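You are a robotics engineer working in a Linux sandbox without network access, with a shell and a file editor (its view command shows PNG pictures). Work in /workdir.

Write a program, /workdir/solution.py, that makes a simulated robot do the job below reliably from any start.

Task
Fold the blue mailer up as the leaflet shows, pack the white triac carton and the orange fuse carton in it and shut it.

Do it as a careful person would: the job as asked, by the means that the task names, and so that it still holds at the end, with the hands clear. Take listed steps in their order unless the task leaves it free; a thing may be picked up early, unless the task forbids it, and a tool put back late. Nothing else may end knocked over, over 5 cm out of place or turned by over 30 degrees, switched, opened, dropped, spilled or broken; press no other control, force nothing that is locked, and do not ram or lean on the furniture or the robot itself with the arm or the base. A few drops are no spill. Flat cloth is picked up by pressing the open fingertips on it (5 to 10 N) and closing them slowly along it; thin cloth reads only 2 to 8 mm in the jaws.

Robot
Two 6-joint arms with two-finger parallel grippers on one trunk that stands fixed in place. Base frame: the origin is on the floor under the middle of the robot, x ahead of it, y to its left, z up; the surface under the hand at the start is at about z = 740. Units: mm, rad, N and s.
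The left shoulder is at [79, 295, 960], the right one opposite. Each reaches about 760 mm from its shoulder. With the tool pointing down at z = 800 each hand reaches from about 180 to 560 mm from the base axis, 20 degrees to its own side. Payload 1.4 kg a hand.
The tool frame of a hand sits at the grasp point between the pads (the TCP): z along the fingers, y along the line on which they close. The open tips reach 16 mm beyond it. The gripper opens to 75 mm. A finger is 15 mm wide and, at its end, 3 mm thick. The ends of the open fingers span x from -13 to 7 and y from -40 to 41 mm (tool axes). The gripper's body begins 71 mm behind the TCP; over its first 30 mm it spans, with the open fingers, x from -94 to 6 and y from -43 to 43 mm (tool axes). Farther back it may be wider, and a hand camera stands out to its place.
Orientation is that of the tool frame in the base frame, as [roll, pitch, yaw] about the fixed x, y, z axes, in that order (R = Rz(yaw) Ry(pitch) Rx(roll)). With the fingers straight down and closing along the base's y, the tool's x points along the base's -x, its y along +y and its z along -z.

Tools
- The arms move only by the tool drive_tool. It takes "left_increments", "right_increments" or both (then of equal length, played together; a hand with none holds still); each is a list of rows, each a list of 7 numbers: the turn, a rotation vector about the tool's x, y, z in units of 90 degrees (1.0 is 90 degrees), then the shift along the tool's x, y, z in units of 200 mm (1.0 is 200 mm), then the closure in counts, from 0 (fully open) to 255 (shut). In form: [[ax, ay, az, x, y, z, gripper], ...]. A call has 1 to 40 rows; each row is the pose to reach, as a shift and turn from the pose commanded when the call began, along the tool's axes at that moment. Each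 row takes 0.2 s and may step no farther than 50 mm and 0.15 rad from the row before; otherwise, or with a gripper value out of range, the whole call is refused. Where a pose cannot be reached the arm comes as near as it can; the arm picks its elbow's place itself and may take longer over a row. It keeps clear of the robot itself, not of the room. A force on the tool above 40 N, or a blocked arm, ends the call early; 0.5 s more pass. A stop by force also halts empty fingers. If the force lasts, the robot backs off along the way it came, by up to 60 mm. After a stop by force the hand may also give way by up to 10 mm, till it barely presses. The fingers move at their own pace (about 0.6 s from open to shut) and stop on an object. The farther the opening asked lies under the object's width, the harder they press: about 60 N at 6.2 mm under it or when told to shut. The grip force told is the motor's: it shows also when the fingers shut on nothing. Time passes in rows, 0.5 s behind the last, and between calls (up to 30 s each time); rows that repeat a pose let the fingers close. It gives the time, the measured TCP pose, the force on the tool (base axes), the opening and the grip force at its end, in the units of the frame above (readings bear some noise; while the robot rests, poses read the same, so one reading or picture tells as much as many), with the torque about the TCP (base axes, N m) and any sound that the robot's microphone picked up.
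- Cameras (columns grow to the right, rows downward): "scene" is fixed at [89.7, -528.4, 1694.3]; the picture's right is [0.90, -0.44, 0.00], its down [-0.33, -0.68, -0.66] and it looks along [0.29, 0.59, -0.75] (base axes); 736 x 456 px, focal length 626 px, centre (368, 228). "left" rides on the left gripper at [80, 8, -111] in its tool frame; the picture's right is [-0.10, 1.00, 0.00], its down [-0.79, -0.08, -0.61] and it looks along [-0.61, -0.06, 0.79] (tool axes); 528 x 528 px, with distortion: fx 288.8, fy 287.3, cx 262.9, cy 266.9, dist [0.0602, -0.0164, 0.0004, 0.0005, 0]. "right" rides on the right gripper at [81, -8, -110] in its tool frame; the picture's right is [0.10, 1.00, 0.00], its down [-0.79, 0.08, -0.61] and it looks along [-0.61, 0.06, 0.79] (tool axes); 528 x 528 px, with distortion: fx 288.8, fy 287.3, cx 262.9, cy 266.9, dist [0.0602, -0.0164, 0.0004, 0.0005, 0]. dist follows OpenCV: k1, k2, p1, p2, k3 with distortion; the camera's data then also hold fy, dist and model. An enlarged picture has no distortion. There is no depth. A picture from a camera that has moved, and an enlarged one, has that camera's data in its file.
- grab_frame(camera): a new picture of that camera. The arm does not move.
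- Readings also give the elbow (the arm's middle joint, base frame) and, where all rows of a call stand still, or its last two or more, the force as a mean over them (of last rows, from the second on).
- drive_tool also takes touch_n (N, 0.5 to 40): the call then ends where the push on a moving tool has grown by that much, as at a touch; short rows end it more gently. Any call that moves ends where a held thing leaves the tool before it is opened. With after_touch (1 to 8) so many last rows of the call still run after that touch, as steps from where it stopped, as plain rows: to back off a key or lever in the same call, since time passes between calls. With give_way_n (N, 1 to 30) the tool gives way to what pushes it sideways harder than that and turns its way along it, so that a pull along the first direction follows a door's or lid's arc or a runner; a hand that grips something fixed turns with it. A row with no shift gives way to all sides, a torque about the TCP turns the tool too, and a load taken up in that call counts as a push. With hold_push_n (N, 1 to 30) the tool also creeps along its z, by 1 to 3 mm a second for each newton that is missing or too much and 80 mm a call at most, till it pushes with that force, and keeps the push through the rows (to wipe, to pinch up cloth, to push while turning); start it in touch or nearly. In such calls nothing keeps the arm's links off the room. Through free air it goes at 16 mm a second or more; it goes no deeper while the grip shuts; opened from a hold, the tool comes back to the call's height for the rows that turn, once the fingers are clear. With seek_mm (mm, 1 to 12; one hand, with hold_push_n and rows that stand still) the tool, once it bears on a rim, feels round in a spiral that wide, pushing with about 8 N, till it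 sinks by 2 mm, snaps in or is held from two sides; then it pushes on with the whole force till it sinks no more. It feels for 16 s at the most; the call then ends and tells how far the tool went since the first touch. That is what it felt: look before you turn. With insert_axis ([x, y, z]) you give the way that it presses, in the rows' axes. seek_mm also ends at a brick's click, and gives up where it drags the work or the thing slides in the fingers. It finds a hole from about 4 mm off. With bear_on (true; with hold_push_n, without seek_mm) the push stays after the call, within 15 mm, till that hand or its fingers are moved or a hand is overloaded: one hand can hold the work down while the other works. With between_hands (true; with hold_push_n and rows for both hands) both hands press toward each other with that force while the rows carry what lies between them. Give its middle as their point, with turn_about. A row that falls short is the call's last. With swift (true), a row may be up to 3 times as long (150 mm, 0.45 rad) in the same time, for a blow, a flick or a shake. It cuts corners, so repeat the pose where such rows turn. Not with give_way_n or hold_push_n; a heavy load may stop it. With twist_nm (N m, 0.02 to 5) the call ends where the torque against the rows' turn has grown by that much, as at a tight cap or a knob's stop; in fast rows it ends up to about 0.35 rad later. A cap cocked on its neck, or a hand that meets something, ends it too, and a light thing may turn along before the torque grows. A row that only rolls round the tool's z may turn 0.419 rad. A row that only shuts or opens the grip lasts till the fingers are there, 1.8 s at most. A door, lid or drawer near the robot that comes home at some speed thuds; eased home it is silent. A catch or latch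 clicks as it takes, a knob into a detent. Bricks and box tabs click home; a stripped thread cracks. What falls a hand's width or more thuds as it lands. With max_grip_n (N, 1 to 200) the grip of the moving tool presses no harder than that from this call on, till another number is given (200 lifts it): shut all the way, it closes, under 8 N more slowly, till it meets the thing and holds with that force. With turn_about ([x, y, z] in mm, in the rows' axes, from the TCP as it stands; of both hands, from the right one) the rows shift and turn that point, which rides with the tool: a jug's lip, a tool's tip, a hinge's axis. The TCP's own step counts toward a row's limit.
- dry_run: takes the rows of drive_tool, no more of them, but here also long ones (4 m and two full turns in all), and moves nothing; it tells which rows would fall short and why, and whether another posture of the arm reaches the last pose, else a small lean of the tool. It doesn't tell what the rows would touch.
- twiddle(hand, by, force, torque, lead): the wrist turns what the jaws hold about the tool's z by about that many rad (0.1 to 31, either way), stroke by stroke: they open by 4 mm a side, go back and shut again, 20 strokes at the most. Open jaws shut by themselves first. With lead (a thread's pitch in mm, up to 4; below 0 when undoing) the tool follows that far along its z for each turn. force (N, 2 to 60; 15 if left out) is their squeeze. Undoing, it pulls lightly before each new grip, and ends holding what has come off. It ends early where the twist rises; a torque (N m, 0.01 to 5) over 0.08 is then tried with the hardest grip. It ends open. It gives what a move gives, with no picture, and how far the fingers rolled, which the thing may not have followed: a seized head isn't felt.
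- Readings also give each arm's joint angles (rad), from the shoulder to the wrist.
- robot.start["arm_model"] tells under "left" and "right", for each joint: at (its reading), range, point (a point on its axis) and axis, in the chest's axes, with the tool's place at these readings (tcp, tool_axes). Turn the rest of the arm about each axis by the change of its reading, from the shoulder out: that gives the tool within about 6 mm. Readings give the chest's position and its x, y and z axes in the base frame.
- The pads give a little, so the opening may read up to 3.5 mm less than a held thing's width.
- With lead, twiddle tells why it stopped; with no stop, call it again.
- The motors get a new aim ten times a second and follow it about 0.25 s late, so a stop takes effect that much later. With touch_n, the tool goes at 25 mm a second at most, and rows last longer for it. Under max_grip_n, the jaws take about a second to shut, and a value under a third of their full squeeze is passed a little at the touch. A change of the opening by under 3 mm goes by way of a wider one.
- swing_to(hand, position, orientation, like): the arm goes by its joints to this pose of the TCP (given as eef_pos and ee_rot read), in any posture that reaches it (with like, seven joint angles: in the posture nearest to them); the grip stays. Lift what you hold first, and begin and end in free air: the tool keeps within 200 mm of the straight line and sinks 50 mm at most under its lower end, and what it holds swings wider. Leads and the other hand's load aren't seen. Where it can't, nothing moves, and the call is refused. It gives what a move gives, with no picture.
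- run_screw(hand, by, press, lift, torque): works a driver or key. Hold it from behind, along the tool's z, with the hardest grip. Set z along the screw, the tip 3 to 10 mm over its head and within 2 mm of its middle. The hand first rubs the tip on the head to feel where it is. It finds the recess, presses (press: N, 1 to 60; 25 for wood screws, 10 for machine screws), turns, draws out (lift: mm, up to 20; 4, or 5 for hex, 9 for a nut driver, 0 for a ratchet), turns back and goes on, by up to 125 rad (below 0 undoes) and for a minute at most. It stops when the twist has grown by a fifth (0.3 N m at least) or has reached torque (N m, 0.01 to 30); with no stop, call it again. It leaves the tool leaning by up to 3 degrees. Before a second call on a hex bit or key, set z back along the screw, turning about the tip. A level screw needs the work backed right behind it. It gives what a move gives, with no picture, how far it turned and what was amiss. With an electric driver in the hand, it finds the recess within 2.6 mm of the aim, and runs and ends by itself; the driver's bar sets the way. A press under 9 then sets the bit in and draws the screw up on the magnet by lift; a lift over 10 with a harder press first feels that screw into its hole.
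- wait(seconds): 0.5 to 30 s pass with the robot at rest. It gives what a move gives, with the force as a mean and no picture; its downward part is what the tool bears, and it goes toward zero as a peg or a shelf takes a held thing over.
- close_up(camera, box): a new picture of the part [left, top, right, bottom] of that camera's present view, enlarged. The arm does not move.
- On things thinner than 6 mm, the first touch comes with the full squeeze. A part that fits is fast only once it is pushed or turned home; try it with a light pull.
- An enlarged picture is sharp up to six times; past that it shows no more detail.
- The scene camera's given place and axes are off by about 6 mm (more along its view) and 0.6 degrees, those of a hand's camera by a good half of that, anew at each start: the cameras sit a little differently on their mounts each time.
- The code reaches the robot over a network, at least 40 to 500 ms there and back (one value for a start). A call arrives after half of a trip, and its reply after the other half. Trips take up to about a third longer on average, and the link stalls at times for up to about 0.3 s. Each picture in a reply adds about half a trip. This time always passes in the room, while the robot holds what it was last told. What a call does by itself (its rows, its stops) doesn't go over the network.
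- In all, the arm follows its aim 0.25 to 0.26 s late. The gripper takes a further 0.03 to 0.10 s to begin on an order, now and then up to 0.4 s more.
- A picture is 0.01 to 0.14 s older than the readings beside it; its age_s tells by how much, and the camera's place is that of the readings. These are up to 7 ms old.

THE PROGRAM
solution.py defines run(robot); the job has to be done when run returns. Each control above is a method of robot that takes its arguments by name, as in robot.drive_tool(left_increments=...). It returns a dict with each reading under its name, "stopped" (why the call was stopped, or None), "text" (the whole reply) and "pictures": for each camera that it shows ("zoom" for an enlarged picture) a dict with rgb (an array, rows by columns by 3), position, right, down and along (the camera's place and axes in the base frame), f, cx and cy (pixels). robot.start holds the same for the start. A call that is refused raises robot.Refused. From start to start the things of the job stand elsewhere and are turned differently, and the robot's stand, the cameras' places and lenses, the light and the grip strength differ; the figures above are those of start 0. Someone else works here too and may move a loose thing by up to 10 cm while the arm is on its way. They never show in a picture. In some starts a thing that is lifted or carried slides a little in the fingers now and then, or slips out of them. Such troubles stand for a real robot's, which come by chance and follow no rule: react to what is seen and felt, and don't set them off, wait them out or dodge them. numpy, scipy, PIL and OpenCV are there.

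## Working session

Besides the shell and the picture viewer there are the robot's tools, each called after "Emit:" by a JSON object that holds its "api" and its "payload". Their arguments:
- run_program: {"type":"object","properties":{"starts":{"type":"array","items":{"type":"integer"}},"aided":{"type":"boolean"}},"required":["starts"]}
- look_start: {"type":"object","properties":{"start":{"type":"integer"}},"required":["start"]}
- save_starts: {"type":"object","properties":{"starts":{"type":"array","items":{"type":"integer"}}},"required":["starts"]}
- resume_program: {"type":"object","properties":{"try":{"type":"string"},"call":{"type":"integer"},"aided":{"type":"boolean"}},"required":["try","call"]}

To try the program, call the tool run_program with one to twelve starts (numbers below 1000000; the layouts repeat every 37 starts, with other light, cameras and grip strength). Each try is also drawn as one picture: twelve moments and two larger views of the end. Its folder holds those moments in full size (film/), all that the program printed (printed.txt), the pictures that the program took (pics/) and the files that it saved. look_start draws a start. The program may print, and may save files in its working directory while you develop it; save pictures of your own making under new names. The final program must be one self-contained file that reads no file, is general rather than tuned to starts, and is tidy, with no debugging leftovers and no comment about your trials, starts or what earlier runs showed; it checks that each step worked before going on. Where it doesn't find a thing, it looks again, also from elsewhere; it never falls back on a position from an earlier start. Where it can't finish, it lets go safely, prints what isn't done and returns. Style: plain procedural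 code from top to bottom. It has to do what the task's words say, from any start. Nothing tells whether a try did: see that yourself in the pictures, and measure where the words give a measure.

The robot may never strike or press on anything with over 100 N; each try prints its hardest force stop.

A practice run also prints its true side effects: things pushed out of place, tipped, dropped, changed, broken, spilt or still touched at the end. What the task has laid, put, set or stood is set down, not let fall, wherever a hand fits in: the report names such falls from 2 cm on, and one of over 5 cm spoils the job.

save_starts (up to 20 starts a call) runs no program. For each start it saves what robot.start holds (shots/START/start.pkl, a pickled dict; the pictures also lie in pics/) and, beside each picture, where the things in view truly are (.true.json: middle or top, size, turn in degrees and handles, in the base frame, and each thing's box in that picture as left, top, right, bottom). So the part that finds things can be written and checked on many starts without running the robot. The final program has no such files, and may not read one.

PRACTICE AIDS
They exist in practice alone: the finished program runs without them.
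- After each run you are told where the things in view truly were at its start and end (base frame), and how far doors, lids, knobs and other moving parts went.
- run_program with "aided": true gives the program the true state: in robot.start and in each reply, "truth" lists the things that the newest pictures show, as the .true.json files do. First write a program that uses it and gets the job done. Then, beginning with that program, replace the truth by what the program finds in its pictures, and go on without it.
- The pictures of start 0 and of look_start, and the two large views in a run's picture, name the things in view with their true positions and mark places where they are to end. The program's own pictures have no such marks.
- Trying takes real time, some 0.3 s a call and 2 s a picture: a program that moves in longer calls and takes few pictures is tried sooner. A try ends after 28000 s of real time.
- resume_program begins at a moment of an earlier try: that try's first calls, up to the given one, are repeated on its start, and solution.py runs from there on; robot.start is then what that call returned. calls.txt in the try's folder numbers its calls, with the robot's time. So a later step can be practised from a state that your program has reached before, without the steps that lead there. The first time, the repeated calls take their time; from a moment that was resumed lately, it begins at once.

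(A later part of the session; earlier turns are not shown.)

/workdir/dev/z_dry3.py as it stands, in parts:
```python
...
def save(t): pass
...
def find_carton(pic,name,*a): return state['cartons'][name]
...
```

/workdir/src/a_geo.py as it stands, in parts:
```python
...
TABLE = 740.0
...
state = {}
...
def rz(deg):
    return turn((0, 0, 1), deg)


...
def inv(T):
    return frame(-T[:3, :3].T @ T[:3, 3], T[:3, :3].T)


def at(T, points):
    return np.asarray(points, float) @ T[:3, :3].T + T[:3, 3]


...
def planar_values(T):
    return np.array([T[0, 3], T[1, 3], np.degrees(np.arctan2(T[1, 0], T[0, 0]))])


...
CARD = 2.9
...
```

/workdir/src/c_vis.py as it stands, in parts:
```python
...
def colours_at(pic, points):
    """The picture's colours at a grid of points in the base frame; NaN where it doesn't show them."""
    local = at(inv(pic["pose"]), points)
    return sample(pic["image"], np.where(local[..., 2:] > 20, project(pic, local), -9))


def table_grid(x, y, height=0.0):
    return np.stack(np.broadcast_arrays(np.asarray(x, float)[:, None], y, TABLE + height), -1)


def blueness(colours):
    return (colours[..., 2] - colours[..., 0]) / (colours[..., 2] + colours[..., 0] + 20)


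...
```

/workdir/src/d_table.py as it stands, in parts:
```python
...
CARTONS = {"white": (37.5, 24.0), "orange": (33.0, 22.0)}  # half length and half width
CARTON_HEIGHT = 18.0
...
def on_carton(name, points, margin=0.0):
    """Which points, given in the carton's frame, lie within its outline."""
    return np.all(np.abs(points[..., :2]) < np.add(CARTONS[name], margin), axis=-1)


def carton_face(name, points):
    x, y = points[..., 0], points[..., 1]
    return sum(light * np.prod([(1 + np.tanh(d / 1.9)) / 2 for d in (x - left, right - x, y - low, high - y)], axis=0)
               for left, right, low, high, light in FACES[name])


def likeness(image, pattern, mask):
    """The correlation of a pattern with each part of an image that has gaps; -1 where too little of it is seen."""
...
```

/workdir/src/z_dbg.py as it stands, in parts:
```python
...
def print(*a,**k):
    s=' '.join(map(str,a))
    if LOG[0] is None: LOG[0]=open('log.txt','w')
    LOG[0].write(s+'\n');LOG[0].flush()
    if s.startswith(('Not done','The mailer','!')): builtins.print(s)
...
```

```bash
cd /workdir; cat src/h_shut.py src/i_run.py src/z_dbg.py src/z_exp.py; cat dev/sub.py; cat last.sh
```

```text
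# ------------------------------------------------------------------------------------------------ packing
PACKED_AT = {"white": (-32, 4, CARD), "orange": (32, 4, CARD)}


def carry_in(name):
    """Picks a carton up, lifts it over the side wall and sets it down in the box."""
    if pick_up(name, lambda carton: packing_grasp(carton, state["mailer"])) is None:
        return
    x, y, z = PACKED_AT[name]
    T = tool((x, y - GRIP_OFFSET, z + 7), (0, -30))
    travel("right", shifted(T, (190 - x, -12, 40)), speed=120, dwell=0)
    if holds(name):
        go("right", shifted(T, (150 - x, -12, 76)), shifted(T, (0, -12, 76)), shifted(T, (0, -3, 40)), speed=120)
        set_down(name, T)
        go("right", shifted(T, (0, -15, 85)), shifted(T, (60, -30, 110)))
    grip("right", 75, max_grip_n=200)


def cartons_inside():
    """Looks into the box. Gives the cartons that lie flat on its floor."""
    M, inside, pic = state["mailer"], [], view_box("right", 150, -110, 260)
    for name in CARTONS:
        T = find_carton(pic, name, M[:2, 3], 70, CARD)
        if T is not None and np.all(np.abs(at(inv(M), T[:3, 3])[:2]) < (70, 40)):
            state["cartons"][name] = above(T, CARD)
            inside.append(name)
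    return inside


def pack():
    rest("left")
    inside = []
    for _ in range(7):
        name = next((name for name in CARTONS if name not in inside), None)
        if name is None:
            return
        survey([name])
        carry_in(name)
        inside = cartons_inside()
        look("right")
    raise RuntimeError("the cartons could not be put in the box")


# ------------------------------------------------------------------------------------------------ wings, flap and lid
def hold_front(hand):
    s, F = OUT[hand], panel_frames({"front": 87})["front"]
    T = pose(at(F, (27 * s, -85, CARD / 2)), along_panel(F, (0, 1), (s, 0), 47))
    travel(hand, shifted(T, (90 * s, 0, 70)), dwell=0, gap=26)
    go(hand, shifted(T, (20 * s, 0, 50)))
    go(hand, T, speed=90)
    grip(hand, 0, 3)
    go(hand, (T, (0, 0, -10)), speed=40)
    return pinching(hand)


def leave_front(hand):
    go(hand, state["aim"][hand], speed=60)
    grip(hand, 26, 3)
    draw_back(hand, (20 * OUT[hand], 0, 50), (130 * OUT[hand], 10, 80))


def hold_top(hand):
    s = OUT[hand]
    T = tool((89.5 * s, 0, 64), (36 * s, -10))
    travel(hand, shifted(T, (50 * s, -10, 50)), dwell=0, gap=0)
    press_down(hand, T, 16, above(T, 10))


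def leave_top(hand):
    draw_back(hand, (80 * OUT[hand], -10, 60))


def pinch_and_turn(hand, name, spot, slant, peak, lid_give):
    """Pinches a panel that hangs on the upright lid and breaks its crease."""
    def stop(angle):
        F = panel_frames({"back": 88, "lid": np.interp(angle, [0, 27, 60], [0, lid_give, 0]), name: angle})[name]
        return pose(at(F, (*spot, CARD / 2)), along_panel(F, (0, -1), (OUT[hand], 0), slant))

    travel(hand, shifted(backed_off(stop(0), 70), (0, -15, 0)), dwell=0, gap=40)
    go(hand, backed_off(stop(0), 50))
    go(hand, stop(0), speed=90)
    grip(hand, 0, 3)
    if not pinching(hand):
        return withdraw(hand)
    go(hand, *map(stop, (10, 20, 27)), speed=80)
    go(hand, *map(stop, np.linspace(38, peak, 5)), speed=80, dwell=3)
    go(hand, *map(stop, np.linspace(peak, 42, 4)[1:]), speed=120)
    grip(hand, 30, 3)
    go(hand, backed_off(state["aim"][hand], 45))
    return True


def sweeping(hand, name, spot, slant, tilt, angle, force=0, clear=0, behind=9, give=0):
    """One fingertip on the outside of a panel that hangs on the lid, and the other finger behind the lid."""
    angles = {"back": 87 + min(give, 4), "lid": max(give - 4, 0), name: angle}
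    frames = panel_frames(angles)
    R = along_panel(panel_frames({**angles, name: tilt})[name], (0, -1), (OUT[hand], 0), slant)
    tip = at(frames[name], (*spot, -clear - 1.8 * (angle < 90)))
    gap = max(at(inv(frames["lid"]), tip)[2] + behind, 0)
    return pose(tip, R, fingertip(R, frames["lid"][:3, 2], gap)), force * frames[name][:3, 2], gap


def sweep(hand, stop, start, peak, give):
    """Pushes a panel of the lid on from where it rests; the lid gives way forward by up to `give` meanwhile."""
    def pushing(angle):
        return stop(angle, 2, give=give * np.interp(angle, [45, 70, 90, 115], [1, 0.8, 0.5, 0]))

    T, _, gap = stop(start - 8, clear=10)
    go(hand, (backed_off(T, 45), NO_FORCE, gap), T)
    go(hand, stop(start, 1, give=give / 2), pushing(start + 5), pushing(start + 15), speed=70)
    go(hand, pushing(76), pushing(90), speed=70)
    go(hand, *map(pushing, np.linspace(90, peak, 4)[1:]), speed=70)


def fold_wing(hand):
    """Breaks a wing's crease, then squeezes the wing against the lid, so that it comes to rest square."""
    s, name = OUT[hand], hand + " wing"
    stop = partial(sweeping, hand, name, (121 * s, 176), 62, 10)
    if hold_front(other(hand)) and (state["angles"][name] > 20 or pinch_and_turn(hand, name, (106 * s, 176), 45, 75, 0)):
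        sweep(hand, stop, 40, 135, 0)
        go(hand, stop(156, behind=0), speed=50, dwell=15)
        go(hand, *map(stop, (135, 115, 100, 85)), stop(80, clear=12), speed=90)
        go(hand, shifted(state["aim"][hand], (25 * s, 0, 0)), tool((170 * s, 0, 150), (45 * s, -15), 70 * s))
    leave_front(other(hand))
    stand_by(other(hand))
    return stands(hand, {name: 90}, 20)


def lid_in_fingers():
    """The lid angle that the left hand's fingertips allow, how far along the lid they are, the flap's angle, and how
    far down the flap the other fingertip is."""
    T = in_mailer("left")
    on_flap, on_lid = sorted((at(T, (4, s * read_gap("left") / 2, TIP[2]))[1:] - (55.5, 63.3) for s in (-1, 1)),
                             key=lambda point: point[0])
    along = np.linalg.norm(on_lid)
    lid = np.degrees(np.arctan2(-on_lid[0], on_lid[1]) + np.arcsin(CARD / 2 / along))
    way = on_flap - 110 * np.array([-sin(lid), cos(lid)])
    down = np.linalg.norm(way)
    return lid, along, np.degrees(np.arctan2(-way[0], way[1]) + np.arcsin(min(CARD / 2 / down, 1))) % 360 - lid, down


def shut_lid():
    """The left hand folds the flap, and brings the lid down with the flap held under it, so that the flap goes in
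    behind the front wall. Then it lets the flap go and presses the lid home."""
    tucked = 118

    def stop(lid, lean, flap, force, extra=0.0, along=None, gap=None):
        frames = panel_frames({"back": min(91, 87 + lid), "lid": max(lid - 4, 0), "flap": flap})
        inside = frames["lid"][:3, 2]
        R = along_panel(panel_frames({"back": 90, "lid": lean})["lid"], (0, -1), (-1, 0), 35)
        if along is None:
            across, on_flap = R[:, 1] * np.sign(R[:, 1] @ inside), at(frames["flap"], (-26, 265.4, 0))
            gap = at(inv(frames["lid"]), on_flap)[2] / (across @ inside)
            tip, gap = on_flap - gap * across, gap + extra
        else:
            tip = at(frames["lid"], (-26, 118.4 + along, 0))
        return pose(tip, R, fingertip(R, -inside, gap, 4)), force * inside, gap

    hold_top("right")
    travel("left", tool((-130, 20, 250), (-35, -10), -70), dwell=0)
    pinch_and_turn("left", "flap", (-46, 250), 42, 80, 10)
    sweep("left", partial(sweeping, "left", "flap", (-26, 265), 35, 0), 42, 116, 19)
    extra = 0.0
    for aim, lean, force in ((4, -5, 0), (14, 3, 1.5), (24, 12, 2.5), (34, 21, 2.5), (44, 30, 1.5), (54, 38, 1.2),
                             (61, 43, 1.2), (66, 47, 1.2), (71, 50, 1.2)):
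        for _ in range(3):
            go("left", stop(aim, lean, tucked, force, extra), speed=50)
            lid, along, flap, down = lid_in_fingers()
            extra += np.radians(flap - tucked) * down / 2
            if abs(flap - tucked) < 6:
                break
        if lid > 67:
            break
    last = partial(stop, along=along, gap=60)
    go("left", last(73, 25, 104, 1.5, gap=36), last(74, 10, 101, 1.5, gap=44), last(75, 8, 101, 1.5), speed=50)
    for aim, force in ((84, 3), (93, 4), (93, 10)):
        go("left", last(aim, 8, 90, force), speed=50)
    pause(5)
    go("left", last(93, 8, 90, 0), last(88, 8, 90, 0), speed=40)
    go("left", above(state["aim"]["left"], 60), speed=60)
    leave_top("right")
    stand_by("right")
    state["angles"]["flap"] = 90
    return stands("left", {"lid": 90}, 8)


def close_box():
    for hand in ("right", "left"):
        persist("the %s wing of the lid does not stay folded" % hand, fold_wing, hand)
        save("wing" + hand)
    if not shut_lid():
        raise RuntimeError("the lid does not stay shut")


# ------------------------------------------------------------------------------------------------ the job
def let_go():
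    """Sets down a carton that is still held, frees the fingers and takes both hands away."""
    for name in CARTONS:
        if state["gap"]["right"] == 0 and holds(name):
            T = state["aim"]["right"]
            set_down(name, above(T, TABLE + 8 - at(T, TIP)[2]))
    for hand in HANDS:
        go(hand, state["aim"][hand], speed=60)
        grip(hand, min(read_gap(hand) + 20, 75), max_grip_n=200)
        rise(hand, 130)
    for hand in HANDS:
        rest(hand)


def run(robot):
    begin(robot)
    to_do = [("fold the mailer", fold_box), ("pack the cartons", pack), ("shut the lid", close_box)]
    try:
        while to_do:
            to_do[0][1]()
            to_do.pop(0)
        print("The mailer is folded, packed and shut.")
    except (RuntimeError, robot.Refused) as trouble:
        print("Not done: %s (%s)." % (", ".join(name for name, _ in to_do), trouble))
    let_go()
# ======== development hooks
import pickle, sys, os, time
from PIL import Image
np.set_printoptions(precision=1,suppress=True,linewidth=200)
OFF=[0];TRU={};SHOTS=[0];VERBOSE=[True];LASTTRUTH=[[]]
def callno(): return state['robot']._n-1+OFF[0]
def truth(n,r=None): return next((t for t in (r or {}).get('truth',LASTTRUTH[0]) if t['name']==n),None)
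def tname(n): return n[12:].replace(' wall','').replace('wall ','').replace('lid wing','wing').replace('tuck ','')
def short(n): return n.replace('left ','L').replace('right ','R').replace(' ear','E')
TANG={}
def changes(r):
    out=[]
    for t in sorted(r.get('truth',[]),key=lambda t:t['name']):
        if 'now' in t and 'mailer' in t['name']:
            n=tname(t['name']);TANG[n]=t['now']
            if abs(t['now']-TRU.get(n,0))>1.5: out.append('%s=%.0f'%(short(n),t['now']));TRU[n]=t['now']
        elif t['name']=='blue mailer' or 'carton' in t['name']:
            v=np.array([*t['centre'],t['yaw'],t['tilt']]);TANG[t['name']]=v
            if t['name'] not in TRU or np.abs(v-TRU[t['name']]).max()>1.5: out.append('%s%s'%(t['name'].split()[0],v.astype(int).tolist()));TRU[t['name']]=v
    return ' '.join(out)
def felt(hand):
    q = joints_for(hand, read_pose(hand))[0]
    lag = joints_for(hand, state["command"][hand])[0] - q - state["way"][hand] * STICTION
    give = levers(hand, q) / STIFFNESS[:, None]
    return state["mailer"][:3, :3].T @ np.linalg.lstsq(give / STICTION[:, None], lag / STICTION, rcond=None)[0]
def where():
    f=sys._getframe(2)
    while f.f_code.co_name in ('go','move','_move','grip','send','<lambda>','shoot','travel','rise'): f=f.f_back
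    return '%s:%d'%(f.f_code.co_name,f.f_lineno)
class Spy:
    def __init__(s,robot): s.r=robot;s.start=robot.start;s.Refused=robot.Refused;s.tag=''
    @property
    def _n(s): return s.r._n
    def __getattr__(s,name):
        def call(**k):
            r=getattr(s.r,name)(**k)
            if 'truth' in r: LASTTRUTH[0]=r['truth']
            ex=[l for l in r['text'].split('\n') if l.startswith(('heard','stopped')) or 'short by' in l or 'leant' in l]
            if ex: print('   NOTE #%d'%callno(),[e[:150] for e in ex])
            if name=='grab_frame':
                c=changes(r)
                if c: print('      ',c)
            return r
        return call
_move=move;_grip=grip;_shoot=shoot
def tell(hands):
    s='%s #%d'%(where(),callno())
    for h in hands:
        Mi=inv(state['mailer']);tip=at(Mi@true_pose(h),TIP);aim=at(Mi@state['aim'][h],TIP)
        s+=' %s %s off %s F %s g%.1f/%.0f'%(h[0],np.round(tip).astype(int),np.round(tip-aim).astype(int),np.round(felt(h)).astype(int),read_gap(h),state['reply'][h+'_finger_force'])
    c=changes(state['reply'])
    if VERBOSE[0] is True or (VERBOSE[0] and s.split(':')[0] in VERBOSE[0]): print(s,c)
    elif c: print('      ',c)
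def move(paths,*a,**k):
    ok=_move(paths,*a,**k);tell(paths);return ok
def grip(hand,*a,**k):
    ok=_grip(hand,*a,**k);tell([hand]);return ok
def shoot(hand):
    pic=_shoot(hand);SHOTS[0]+=1
    d={k:v for k,v in pic.items() if k!='image'};d['hidden']=np.packbits(np.isnan(pic['image'][...,0]))
    d.update(truth=LASTTRUTH[0],tang=dict(TANG),mailer=state['mailer'],angles=dict(state['angles']),where=where(),call=callno(),joints=bent_joints(hand),table=state.get('table'),offset=state.get('offset'))
    pickle.dump(d,open('shot%03d.pkl'%callno(),'wb'));return pic
def save(tag):
    if tag=='laid': mark_offset()
    state['call']=callno();state['tang']=dict(TANG)
    slim={k:v for k,v in state.items() if k not in('robot',)}
    if tag not in ('cal',): slim['views']=[]
    pickle.dump(slim,open('state_%s.pkl'%tag,'wb'));print('SAVED',tag,'call',callno(),'t',state['reply']['time_s'])
def load(robot,path):
    state.update(pickle.load(open('/workdir/runs/'+path,'rb')));state.setdefault('clicks',0);state.setdefault('adrift',set());state['robot']=Spy(robot);OFF[0]=state.get('call',0);TANG.update(state.get('tang',{}))
def peek():
    return state['robot'].grab_frame(camera='scene')
NS=[0]
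def snap(tag,P=(0,0,30),half=170):
    p=peek()['pictures']['scene'];c=at(inv(camera_pose(p))@state['mailer'],P);uv=c[:2]/c[2]*p['f']+(p['cx'],p['cy']);w=half*p['f']/c[2]
    r=state['robot'].close_up(camera='scene',box=[int(uv[0]-w*1.6),int(uv[1]-w),int(uv[0]+w*1.6),int(uv[1]+w)]);NS[0]+=1
    im=r['pictures']['zoom']['rgb'];Image.fromarray(np.clip(im*min(2,200/np.percentile(im,90)),0,255).astype(np.uint8)).save('s%02d_%s.png'%(NS[0],tag))
_measure=measure
def measure(pic,folded):
    before=planar_values(state['mailer']);ok=_measure(pic,folded)
    s='  MEASURE #%d %s %s moved %s %s'%(callno(),pic['hand'][0],ok,planar_values(state['mailer'])-before,{short(n):round(state['angles'].get(n,0)) for n in folded})
    if state.get('offset') is not None and 'blue mailer' in TANG:
        s+=' err %s'%planar_values(inv(state['offset']@planar(TANG['blue mailer'][[0,1,3]]))@state['mailer'])
    print(s);return ok
_ear_angle=ear_angle
def ear_angle(pic,hand,wall):
    a=_ear_angle(pic,hand,wall);print('  EAR',hand,wall,a,TANG.get(hand+' '+wall+' ear'));return a
def mark_offset():
    if 'truth' not in peek(): return
    state['offset']=state['mailer']@inv(planar(TANG['blue mailer'][[0,1,3]]))
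import builtins
LOG=[None]
def print(*a,**k):
    s=' '.join(map(str,a))
    if LOG[0] is None: LOG[0]=open('log.txt','w')
    LOG[0].write(s+'\n');LOG[0].flush()
    if s.startswith(('Not done','The mailer','!')): builtins.print(s)
_run=run;_pack=pack;_close=close_box
def pack(): save('box');_pack();save('packed')
def run(robot): _run(Spy(robot))
def sub(p,*pairs):
    p='/workdir/src/'+p;s=open(p).read()
    for a,b in pairs:
        if isinstance(a,tuple): a=s[s.index(a[0]):s.index(a[1],s.index(a[0])) if a[1] else None]
        assert s.count(a)==1,(s.count(a),a)
        s=s.replace(a,b)
    open(p,'w').write(s)
#!/bin/bash
# montage of the newest run's snaps
cd /workdir; d=${3:-$(ls -dt runs/*/ | head -1)}; date +%H:%M; echo $d; python3 mont.py /tmp/m1.png ${1:-4} ${2:-0.6} $d/s[0-9]*.png
```

```bash
cd /workdir; ls runs | tail -20; ls runs/059_start4 | head -80 | tr '\n' ' '; cat dev/dry2.py; cat dev/z_dry3.py
```

```text
050_start0
051_start0
052_start0
053_start0
053_start11
053_start3
053_start8
054_start0
055_start0
056_start0
057_start0
058_start8
059_start0
059_start11
059_start14
059_start17
059_start4
059_start5
059_start7
059_start8
calls.txt film film.png log.txt pics printed.txt shot003.pkl shot005.pkl shot007.pkl shot009.pkl shot011.pkl shot015.pkl shot017.pkl shot019.pkl shot021.pkl shot023.pkl shot027.pkl shot029.pkl shot031.pkl shot033.pkl shot035.pkl shot039.pkl shot041.pkl shot043.pkl shot045.pkl shot047.pkl shot051.pkl shot054.pkl shot056.pkl shot058.pkl shot060.pkl shot062.pkl shot064.pkl shot074.pkl shot076.pkl shot078.pkl shot080.pkl shot083.pkl shot086.pkl shot103.pkl shot106.pkl shot109.pkl shot111.pkl shot113.pkl shot115.pkl shot117.pkl shot119.pkl shot121.pkl shot125.pkl shot127.pkl shot129.pkl shot131.pkl shot133.pkl shot135.pkl shot137.pkl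 shot143.pkl shot169.pkl shot185.pkl shot207.pkl shot252.pkl shot266.pkl shot302.pkl shot307.pkl shot311.pkl shot313.pkl shot315.pkl shot317.pkl shot319.pkl shot331.pkl shot333.pkl shot336.pkl shot338.pkl shot340.pkl shot342.pkl shot344.pkl shot346.pkl shot348.pkl shot350.pkl shot352.pkl shot354.pkl import os;os.environ['OMP_NUM_THREADS']=os.environ['OPENBLAS_NUM_THREADS']='1'
import sys,pickle,glob
C={};exec(open('/workdir/dev/check.py').read(),C)
exec(''.join(open(f).read() for f in sorted(glob.glob('/workdir/src/[a-y]_*.py'))))
np.set_printoptions(precision=0,suppress=True,linewidth=170)
REC={};FREE=('view_box','travel','rise','look','stand_by','carry_in','set_down','cartons_inside','draw_back','rest','look_at')
def chain():
    f=sys._getframe(2);out=[]
    while f and f.f_code.co_name not in('dry','<module>'): out.append((f.f_code.co_name,f.f_lineno));f=f.f_back
    return [o for o in out if o[0] not in('go','move')]
def move(paths,speed=150,dwell=1):
    ch=chain();free=ch[0][0] in FREE;tag=' '.join(n for n,l in ch[2::-1])+' '+''.join(h[0] for h in paths)+(':%d'%ch[0][1])+' '+str(sum(v>0 for v in state['angles'].values()))
    rows={}
    for h,stops in paths.items():
        T=state['aim'][h];rows[h]=[]
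        for s in stops:
            G0=s[0] if isinstance(s,tuple) else s;G=within_reach(h,G0);n=rows_needed(T,G,25,0.2)
            lean=np.degrees(np.linalg.norm(rotvec((inv(G)@G0)[:3,:3])))
            if lean>3 and not(ch[0][0]=='travel' and s is not stops[-1]): REC.setdefault(tag,{})['lean']=-lean
            if isinstance(s,tuple) and len(s)>2: state['gap'][h]=s[2]
            rows[h]+=[between(T,G,(i+1)/n) for i in range(n)];T=G
    for k in range(max(map(len,rows.values()))):
        ps=[];R=REC.setdefault(tag,{})
        for h in HANDS:
            if h in rows: state['aim'][h]=rows[h][min(k,len(rows[h])-1)]
            o,p,q=C['clear'](state['mailer'],h,inv(state['mailer'])@state['aim'][h],round(state['gap'][h]),state['angles'] if free else {},());ps.append(p)
            if h in rows:
                for n,v in o.items():
                    if n=='joint': v+=4
                    if free and (n.split('-')[0]!='finger' or ch[0][0] not in('draw_back','set_down')) or n=='joint' or 'guard' in n: R[n]=min(R.get(n,99),v)
        R['arms']=min(R.get('arms',99),C['apart'](*ps)+4)
    return True
def grip(h,gap,*a,**k): state['gap'][h]=gap;state['clicks']+=2
_tp=true_pose
def true_pose(h): return state['aim'][h] if 'aim' in state else _tp(h)
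def read_gap(h): return state['gap'][h]
def pinching(h): return True
state_clicks=0
def holds(n): state['gap']['right']=48;return True
def shoot(h): return None
def pause(s): pass
def save(t): pass
def measure(pic,expected): state['angles']={**dict.fromkeys(CREASES,0),**state['angles'],**expected};return True
def ear_angle(*a): return 85
def lay_out(): return True
def fit_blank(pic,seen): return seen,None
def shoot(h): return {'pose':np.eye(4)}
def cartons_inside():
    view_box("right", 150, -110, 260);state['n']=state.get('n',0)+1;return list(CARTONS)[:state['n']]
def find_carton(pic,name,*a): return state['cartons'][name]
def dry(fn,place,limit=7):
    class R: pass
    r=R();r.start=pickle.load(open('/workdir/shots/0/start.pkl','rb'));state.clear();begin(r);state['mailer']=planar(place);REC.clear()
    state['cartons']={'white':planar((517,-114,22)),'orange':planar((359,-254,9))}
    fn()
    for t,R in REC.items():
        bad=sorted((v,k) for k,v in R.items() if v<limit)
        if bad: print(t,'|',' '.join('%s %.0f'%(k,v) for v,k in bad[:3]))
def whole():
    rest('left');rest('right');fold_box();pack();close_box();let_go()
if __name__=='__main__':
    for p in eval(sys.argv[1]): print(p);dry(whole,p)
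ROWS=[]
def chain():
    f=sys._getframe(2);out=[]
    while f and f.f_code.co_name not in('run','<module>'): out.append((f.f_code.co_name,f.f_lineno));f=f.f_back
    return [o for o in out if o[0] not in('go','move','_move','grip','<genexpr>','persist')]
def send(commands,**o):
    ch=chain();tag=' '.join(n for n,l in ch[1::-1])+':%d '%ch[0][1]+''.join(h[0] for h in commands)
    n=max(map(len,commands.values()))
    for k in range(n):
        for h,s in commands.items(): state['command'][h],state['gap'][h]=s[min(k,len(s)-1)]
        now={h:state['command'][h] for h in HANDS}
        if not ROWS or max(rows_needed(ROWS[-1][1][h],now[h],*((8,0.06) if k==n-1 else (45,0.3))) for h in HANDS)>1: ROWS.append((tag,now,dict(state['gap'])))
    state['clicks']+=2*('max_grip_n' in o and False)
    return True
move=_move;grip=_grip
def true_pose(h,_tp=true_pose): return state['aim'][h] if 'aim' in state else _tp(h)
def read_gap(h): return state['gap'][h]
def pinching(h): return True
def holds(n): state['gap']['right']=48;return True
def pause(s): pass
def save(t): pass
def measure(pic,expected): state['angles']={**dict.fromkeys(CREASES,0),**state['angles'],**expected};return True
def ear_angle(*a): return 85
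def lay_out(): return True
def fit_blank(pic,seen): return seen,None
def shoot(h): return {'pose':np.eye(4)}
def cartons_inside():
    view_box("right", 150, -110, 260);state['n']=state.get('n',0)+1;return list(CARTONS)[:state['n']]
def find_carton(pic,name,*a): return state['cartons'][name]
_ls=lock_side
def lock_side(h): _ls(h);return True
def run(robot):
    import re
    for place in DRYPLACES:
        state.clear();begin(robot);state['mailer']=planar(place);ROWS.clear();home=dict(state['command'])
        state['cartons']={'white':planar((517,-114,22)),'orange':planar((359,-254,9))}
        rest('left');rest('right');fold_box();_pack();close_box();let_go()
        print('!',place,len(ROWS));i=0;seen={}
        while i<len(ROWS):
            n=30
            while True:
                part=ROWS[i:i+n]
                call={h+'_increments':[increment(home[h],r[1][h],r[2][h]) for r in part] for h in HANDS}
                try: text=robot.dry_run(**call)['text'];break
                except robot.Refused as e:
                    n=n*2//3
                    if n<1: print('! refused',e);text='';n=1;break
            if 'every row is in reach' not in text:
                print('RAW',i,[r[0] for r in part][0],text[:700])
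                for m in re.finditer(r'row (\d+): ([^;)]*); short by ([\d.]+)',text):
                    k=int(m.group(1))-1
                    if k>0 or i==0: seen.setdefault((part[k][0],m.group(2)),m.group(3))
            i+=max(n-1,1)
        for k,v in seen.items(): print('!  ',k,v)
```

```bash
cd /workdir; awk '/SAVED box/{f=1} f' runs/059_start4/log.txt | cut -c1-200 | head -60
```

```text
SAVED box call 308 t 668.7
rest:687 #309 l [-297 -161  164] off [ 1 -2  0] F [0 0 1] g74.9/0 
look_at:699 #310 r [297 -92 189] off [ 0 -2 -1] F [0 0 1] g74.9/0 
look_at:699 #312 r [264  50 188] off [ 0 -1  0] F [0 0 1] g74.9/0 
look_at:699 #314 r [364 121 182] off [3 0 1] F [0 0 0] g74.9/0 
look_at:699 #316 r [ 442 -104  192] off [ 1 -2  2] F [ 0  0 -1] g74.9/0 
hover:943 #318 r [317 189  67] off [ 0 -3  1] F [0 0 0] g74.9/0 
pick_up:963 #320 r [318 214   8] off [0 0 2] F [0 0 0] g74.9/0 
pick_up:964 #321 r [319 212   4] off [ 1 -2 -2] F [ 0 -1  1] g47.8/22 
pick_up:966 #322 r [320 211  39] off [ 3 -4 -7] F [0 0 2] g47.8/22 white[630, -193, 784, 2, 1]
carry_in:1647 #323 r [191 -18  46] off [ 1 -3 -4] F [0 0 2] g47.8/22 white[399, -67, 792, 2, 5]
carry_in:1649 #324 r [-30  -8  49] off [ 2 -2 -1] F [0 0 1] g47.8/23 white[408, 155, 795, 1, 6]
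set_down:975 #325 r [-27  -6   8] off [ 5 -3 -2] F [-1  1 -3] g47.5/21 white[410, 152, 754, 1, 3]
set_down:976 #326 r [-27  -6   8] off [ 5 -3 -2] F [ 0  0 -2] g56.6/0 white[410, 152, 752, 1, 0]
set_down:977 #327 r [-29  -3  36] off [ 3  0 -4] F [ 0 -1  1] g56.6/0 
carry_in:1651 #328 r [ 28 -32 118] off [ 0  1 -1] F [0 0 0] g56.6/0 
carry_in:1652 #329 r [ 28 -33 118] off [ 0  0 -2] F [0 0 0] g74.6/0 
view_box:1246 #330 r [ 65 -30 167] off [ 1 -1 -2] F [0 0 0] g74.6/0 
view_box:1246 #332 r [100 -69 185] off [-2  1  2] F [ 0  1 -1] g74.6/0 
  MEASURE #333 r True moved [-0.1  0.2  0. ] {} err [-1.3  0.5 -0. ]
stand_by:1239 #334 r [222 -20 128] off [ 2  0 -2] F [0 0 0] g74.6/0 
look_at:699 #335 r [299 -92 191] off [ 1 -1  1] F [0 0 0] g74.6/0 
look_at:699 #337 r [268  50 188] off [ 3 -1  0] F [0 0 0] g74.6/0 
look_at:699 #339 r [364 122 181] off [3 2 0] F [0 0 0] g74.6/0 
look_at:699 #341 r [ 444 -103  189] off [ 2 -1 -1] F [0 0 0] g74.6/0 
look_at:699 #343 r [452  37 189] off [ 1 -1  0] F [0 0 0] g74.6/0 
look_at:699 #345 r [290 -79 141] off [-2 -1 -1] F [0 0 1] g74.6/0 
look_at:699 #347 r [257  68 142] off [0 0 1] F [ 0  0 -1] g74.6/0 
look_at:699 #349 r [360 146 140] off [2 1 2] F [0 0 0] g74.6/0 
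look_at:699 #351 r [443 -88 143] off [1 0 1] F [ 0  0 -1] g74.6/0 
look_at:699 #353 r [455  61 143] off [2 0 1] F [0 0 0] g74.6/0 
Not done: pack the cartons, shut the lid (the white carton was not found).
let_go:1839 #355 l [-297 -163  164] off [ 0 -4  0] F [0 1 2] g74.9/0 
let_go:1840 #356 l [-297 -163  164] off [ 0 -4  0] F [0 1 2] g74.9/0 
let_go:1839 #357 r [454  62 143] off [1 0 1] F [0 0 0] g74.6/0 
let_go:1840 #358 r [454  62 143] off [1 0 1] F [ 0  0 -1] g74.6/0 
rest:687 #359 l [-297 -163  164] off [ 0 -4  0] F [0 1 2] g74.9/0 
rest:687 #360 r [ 543 -163  165] off [ 1 -2  1] F [0 0 0] g74.6/0 
```

```bash
cd /workdir; cat > dev/shw.py <<'E'
import sys,pickle,numpy as np
from PIL import Image
def load(p): return pickle.load(open(p,'rb'))
if __name__=='__main__':
    out=sys.argv[1];cols=int(sys.argv[2]);ps=sys.argv[3:]
    ims=[load(p)['rgb'] for p in ps]
    ims=[np.clip(i*min(2,200/np.percentile(i,92)),0,255).astype(np.uint8) for i in ims]
    while len(ims)%cols: ims.append(ims[0]*0)
    Image.fromarray(np.vstack([np.hstack(ims[i:i+cols]) for i in range(0,len(ims),cols)])).save(out)
E
for s in 4 5 7 8 17; do awk '/SAVED box/{f=1} f' runs/059_start$s/log.txt | grep -m1 view_box; done
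python3 dev/shw.py /tmp/a.png 2 runs/059_start4/shot331.pkl runs/059_start4/shot333.pkl
```

```text
view_box:1246 #330 r [ 65 -30 167] off [ 1 -1 -2] F [0 0 0] g74.6/0 
view_box:1246 #346 r [ 64 -30 167] off [ 1  0 -1] F [0 0 0] g74.5/0 
view_box:1246 #390 r [ 65 -28 167] off [ 1  1 -1] F [0 0 0] g74.5/0 
view_box:1246 #301 r [ 63 -30 167] off [-1  0 -1] F [0 0 0] g74.6/0 
view_box:1246 #414 r [ 64 -30 167] off [ 1  0 -1] F [0 0 0] g74.6/0 
```

View /tmp/a.png

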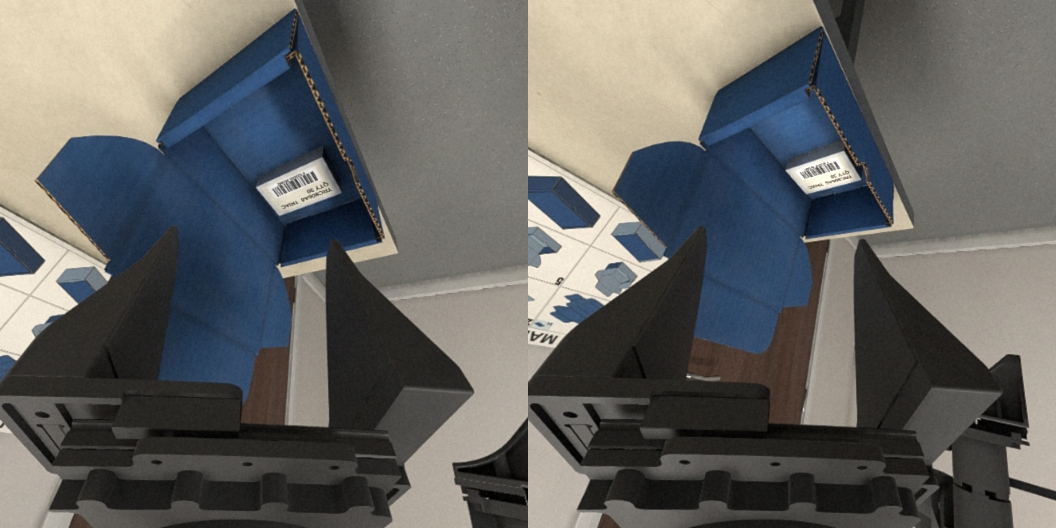

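```bash
cd /workdir; cat > dev/off.py <<'E'
import os;os.environ['OMP_NUM_THREADS']=os.environ['OPENBLAS_NUM_THREADS']='1'
import sys,pickle,glob
exec(''.join(open(f).read() for f in sorted(glob.glob('/workdir/src/[a-y]_*.py'))))
from PIL import Image
np.set_printoptions(precision=2,suppress=True,linewidth=170)
def ld(p):
    d=pickle.load(open('/workdir/runs/'+p,'rb'))
    d['image']=cv2.GaussianBlur(d['rgb'].astype(np.float32),(0,0),0.6)
    d['image'][np.unpackbits(d['hidden']).reshape(528,528)>0]=np.nan
    state.update(mailer=d['mailer'],angles=d['angles'],table=d['table'])
    return d
def mont(ims,cols,out='/tmp/a.png',k=1):
    ims=[np.nan_to_num(np.float32(i)) for i in ims];ims=[np.clip(i*min(2.5,220/(1+np.percentile(i,98))),0,255).astype(np.uint8) for i in ims]
    while len(ims)%cols: ims.append(ims[0]*0)
    im=np.vstack([np.hstack(ims[i:i+cols]) for i in range(0,len(ims),cols)])
    Image.fromarray(cv2.resize(im,None,fx=k,fy=k,interpolation=cv2.INTER_NEAREST if k>1 else cv2.INTER_AREA)).save(out)
E
cat > /tmp/t.py <<'E'
exec(open('/workdir/dev/off.py').read())
_f=fit_carton
def fit_carton(*a):
    r=_f(*a);print('  fit',a[1],r[0],None if r[1] is None else planar_values(inv(state['mailer'])@r[1])[:2]);return r
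ims=[]
for s,c in ((4,331),(5,347),(7,391),(8,302),(17,415)):
    p=ld('059_start%d/shot%d.pkl'%(s,c));M=state['mailer'];print(s)
    print(find_carton(p,'white',M[:2,3],70,CARD))
    g=at(M,table_grid(np.arange(-100,100,1.),np.arange(-70,70,1.),CARD+18-TABLE))
    ims.append(colours_at(p,g))
mont(ims,5,k=2)
E
python3 /tmp/t.py
```

```text
4
None
5
None
7
None
8
  fit [324.22  70.04   0.  ] 0.8040441387400873 [ 59.67 -41.48]
None
17
None
```

View /tmp/a.png

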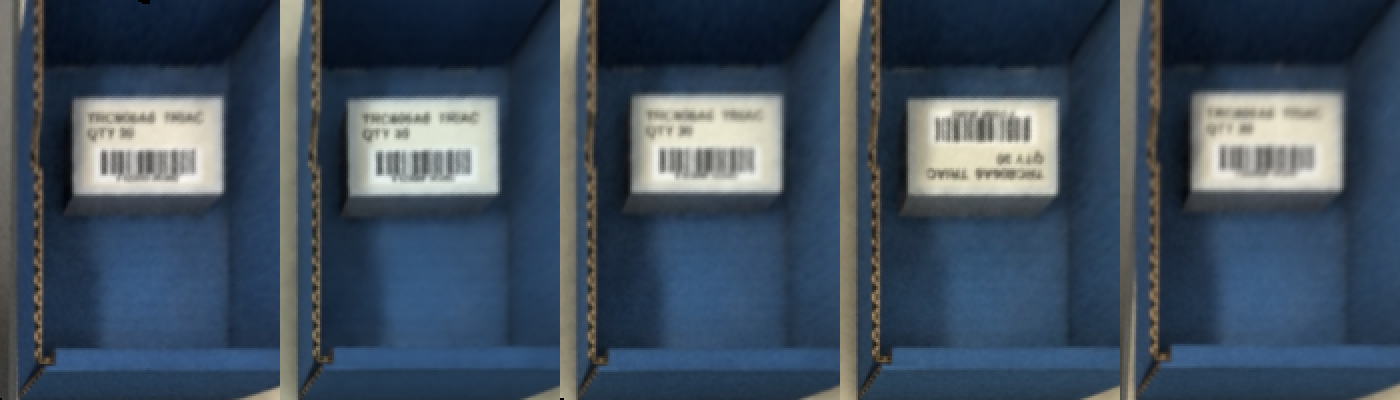

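```bash
cd /workdir; cat > /tmp/t.py <<'E'
exec(open('/workdir/dev/off.py').read())
def find_carton(pic, name, centre, reach, floor=0.0,mask=False):
    fine, near = np.arange(-reach - 45, reach + 45, 1.5), np.arange(-45, 46, 3)
    grid = table_grid(centre[0] + fine, centre[1] + fine, floor + CARTON_HEIGHT)
    colours = cv2.GaussianBlur(colours_at(pic, grid), (5, 5), 0.9)
    if mask: colours[blueness(colours)>0.1]=np.nan
    headings = np.arange(0, 360, 8)
    scores = np.array([likeness(colours[::2, ::2, 2], carton_face(name, points), on_carton(name, points, 1.5))
                       for points in (table_grid(near, near) @ rz(heading) for heading in headings)])
    k, i, j = np.unravel_index(scores.argmax(), scores.shape)
    r=fit_carton(name, np.array([*grid[2 * i, 2 * j, :2], headings[k]]), grid, colours)
    print(name,mask,round(scores.max(),2),round(r[0],2),None if r[1] is None else planar_values(inv(state['mailer'])@r[1]))
for s,c in ((4,331),(5,347),(7,391),(8,302),(17,415)):
    p=ld('059_start%d/shot%d.pkl'%(s,c));M=state['mailer'];print(s)
    for m in (0,1):
        for n in CARTONS: find_carton(p,n,M[:2,3],70,CARD,m)
E
python3 /tmp/t.py
```

```text
4
white 0 0.43 0.54 [-27.32   6.43  89.81]
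orange 0 0.51 1.0 [56.1  -0.09 -1.53]
white 1 0.44 0.56 [-27.48   6.81  90.27]
orange 1 0.47 1.0 [-22.44   1.18  91.26]
5
white 0 0.49 0.64 [-27.22   1.19  91.67]
orange 0 0.51 1.0 [ 55.02  -0.77 178.64]
white 1 0.47 0.66 [-27.42   1.13  91.32]
orange 1 0.41 1.0 [-23.24   3.57  92.2 ]
7
white 0 0.48 0.83 [ 58.38 -40.81  87.37]
orange 0 0.52 1.0 [  55.75    0.65 -179.42]
white 1 0.5 0.6 [-28.34   6.6   88.93]
orange 1 0.41 1.0 [-23.96   1.57  91.29]
8
white 0 0.5 0.8 [ 59.67 -41.48  89.87]
orange 0 0.52 1.0 [ 46.43  12.34 -87.42]
white 1 0.48 0.61 [-27.32   1.47 -90.38]
orange 1 0.51 1.0 [-31.58 -16.89 179.31]
17
white 0 0.48 0.57 [-29.4    6.21  88.51]
orange 0 0.53 1.0 [54.62 -1.17 -1.43]
white 1 0.49 0.58 [-29.38   6.43  88.54]
orange 1 0.5 1.0 [-34.   -15.07 177.6 ]
```

```bash
cd /workdir; awk '/SAVED box/{f=1} f' runs/059_start14/log.txt | cut -c1-190 | grep -v "look_at\|stand_by" | head -50; cat runs/059_start14/printed.txt | tail; sed -n 345,372p runs/059_start14/calls.txt | cut -c1-150
```

```text
SAVED box call 335 t 719.8
rest:687 #336 l [-290 -125  164] off [0 0 0] F [0 0 0] g74.8/0 lid=-1
hover:943 #345 r [281  71  67] off [-1 -3  0] F [0 0 0] g74.8/0 
pick_up:963 #347 r [274  96   5] off [-2 -1 -1] F [0 0 0] g74.8/0 
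pick_up:964 #348 r [275  94   3] off [-1 -2 -3] F [ 0 -1  2] g47.6/21 white[508, -139, 749, -161, 0]
   NOTE #349 ['stopped in row 4 (right hand): the held thing left the tool; the commanded pose is now the measured one']
pick_up:966 #350 r [275  95  45] off [-1 -2 -1] F [0 1 0] g0.0/0 white[501, -141, 749, -161, 0]
pick_up:969 #351 r [275  96  47] off [-1 -1  1] F [ 0  1 -1] g75.0/0 
view_box:1245 #352 r [276  96 110] off [ 0 -1  0] F [0 0 0] g75.0/0 
view_box:1246 #354 r [ 62 -30 167] off [-2 -1 -1] F [ 0  0 -1] g75.0/0 
view_box:1246 #356 r [100 -68 184] off [-2  1  1] F [ 0  0 -1] g75.0/0 
  MEASURE #357 r True moved [-0.9 -0.2 -0.1] {} err [-1.6  0.4 -0.4]
hover:943 #367 r [280  67  66] off [-2 -1 -1] F [0 0 0] g75.0/0 
pick_up:963 #369 r [273  88   6] off [-2 -1  0] F [0 0 0] g75.0/0 
pick_up:964 #370 r [274  88   4] off [-2 -2 -2] F [ 1 -1  2] g47.6/21 white[500, -138, 749, -161, 0]
pick_up:966 #371 r [274  86  42] off [-1 -4 -4] F [0 0 1] g47.6/21 white[499, -138, 787, -161, 1]
carry_in:1647 #372 r [193 -18  46] off [ 3 -3 -4] F [ 0 -1  2] g43.7/0 white[381, -60, 749, -174, 0]
   NOTE #373 ['stopped in row 3 (right hand): the held thing left the tool; the commanded pose is now the measured one']
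carry_in:1649 #374 r [-28  -6  51] off [4 0 1] F [ 1 -1  2] g0.0/0 
set_down:975 #375 r [-23  -5   5] off [ 9 -2 -5] F [ 0 -1  0] g0.0/0 
set_down:976 #376 r [-23  -6   7] off [ 9 -3 -3] F [ 0  0 -1] g56.9/0 
set_down:977 #377 r [-25  -3  31] off [ 7  0 -9] F [ 0 -1  3] g56.9/0 
carry_in:1651 #378 r [ 32 -31 117] off [ 4  2 -3] F [ 0 -1  2] g56.9/0 
carry_in:1652 #379 r [ 33 -31 115] off [ 5  2 -4] F [ 0 -1  2] g75.0/0 
view_box:1246 #381 r [ 65 -30 167] off [ 1  0 -2] F [0 0 1] g75.0/0 
view_box:1246 #383 r [101 -70 181] off [-1  0 -2] F [0 0 0] g75.0/0 
  MEASURE #384 r True moved [ 2.5  1.3 -0.6] {} err [-1.8  1.9 -1. ]
view_box:1246 #394 r [ 64 -33 168] off [ 1 -3  0] F [0 0 0] g75.0/0 
view_box:1246 #396 r [102 -69 185] off [0 0 2] F [0 0 0] g75.0/0 
  MEASURE #397 r True moved [ 0.1 -0.1  0.3] {} err [-1.7  1.9 -0.7]
view_box:1246 #407 r [ 65 -32 168] off [ 1 -2  0] F [0 0 0] g75.0/0 
view_box:1246 #409 r [101 -69 183] off [-1  1  0] F [0 0 0] g75.0/0 
  MEASURE #410 r True moved [-0.2 -0.  -0.1] {} err [-1.7  1.7 -0.7]
view_box:1246 #420 r [ 63 -32 167] off [-1 -2 -2] F [0 0 1] g75.0/0 
view_box:1246 #422 r [101 -69 183] off [-1  1  0] F [0 0 0] g75.0/0 
  MEASURE #423 r True moved [-0.3 -0.1  0.2] {} err [-1.6  1.4 -0.6]
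view_box:1246 #433 r [ 64 -32 167] off [ 0 -3 -1] F [0 0 0] g75.0/0 
view_box:1246 #435 r [100 -70 185] off [-2 -1  2] F [ 0  1 -1] g75.0/0 
  MEASURE #436 r True moved [-0.2  0.2  0. ] {} err [-1.8  1.2 -0.5]
view_box:1246 #446 r [ 66 -33 166] off [ 2 -3 -3] F [0 0 1] g75.0/0 
view_box:1246 #448 r [102 -69 181] off [ 0  0 -2] F [0 0 0] g75.0/0 
  MEASURE #449 r True moved [0.1 0.2 0.1] {} err [-2.1  1.3 -0.5]
Not done: pack the cartons, shut the lid (the cartons could not be put in the box).
let_go:1839 #451 l [-288 -132  164] off [ 0 -5  0] F [0 1 2] g74.8/0 
let_go:1840 #452 l [-288 -132  164] off [ 0 -5  0] F [0 1 2] g74.8/0 
let_go:1839 #453 r [222 -21 128] off [ 2 -1 -2] F [0 0 0] g75.0/0 
let_go:1840 #454 r [222 -21 128] off [ 2 -1 -2] F [0 0 0] g75.0/0 
let_go:1841 #455 r [222 -21 128] off [ 2 -1 -2] F [0 0 0] g75.0/0 
rest:687 #457 l [-288 -132  164] off [ 0 -5  0] F [0 1 2] g74.8/0 
rest:687 #458 r [ 552 -146  164] off [ 0 -2  0] F [0 0 0] g75.0/0 
Not done: pack the cartons, shut the lid (the cartons could not be put in the box).
345 735.0 s drive_tool
346 735.1 s grab_frame
347 737.5 s drive_tool
348 740.8 s drive_tool
349 742.9 s drive_tool
350 744.2 s drive_tool
351 746.1 s drive_tool
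352 747.1 s drive_tool
353 748.0 s swing_to
354 750.9 s drive_tool
355 751.0 s grab_frame
356 752.9 s drive_tool
357 753.1 s grab_frame
358 755.8 s drive_tool
359 758.0 s drive_tool
360 758.2 s grab_frame
361 760.8 s drive_tool
362 761.0 s grab_frame
363 762.7 s drive_tool
364 762.9 s grab_frame
365 765.6 s drive_tool
366 765.8 s grab_frame
367 768.8 s drive_tool
368 769.0 s grab_frame
369 771.4 s drive_tool
370 774.7 s drive_tool
371 776.1 s drive_tool
372 778.1 s drive_tool
```

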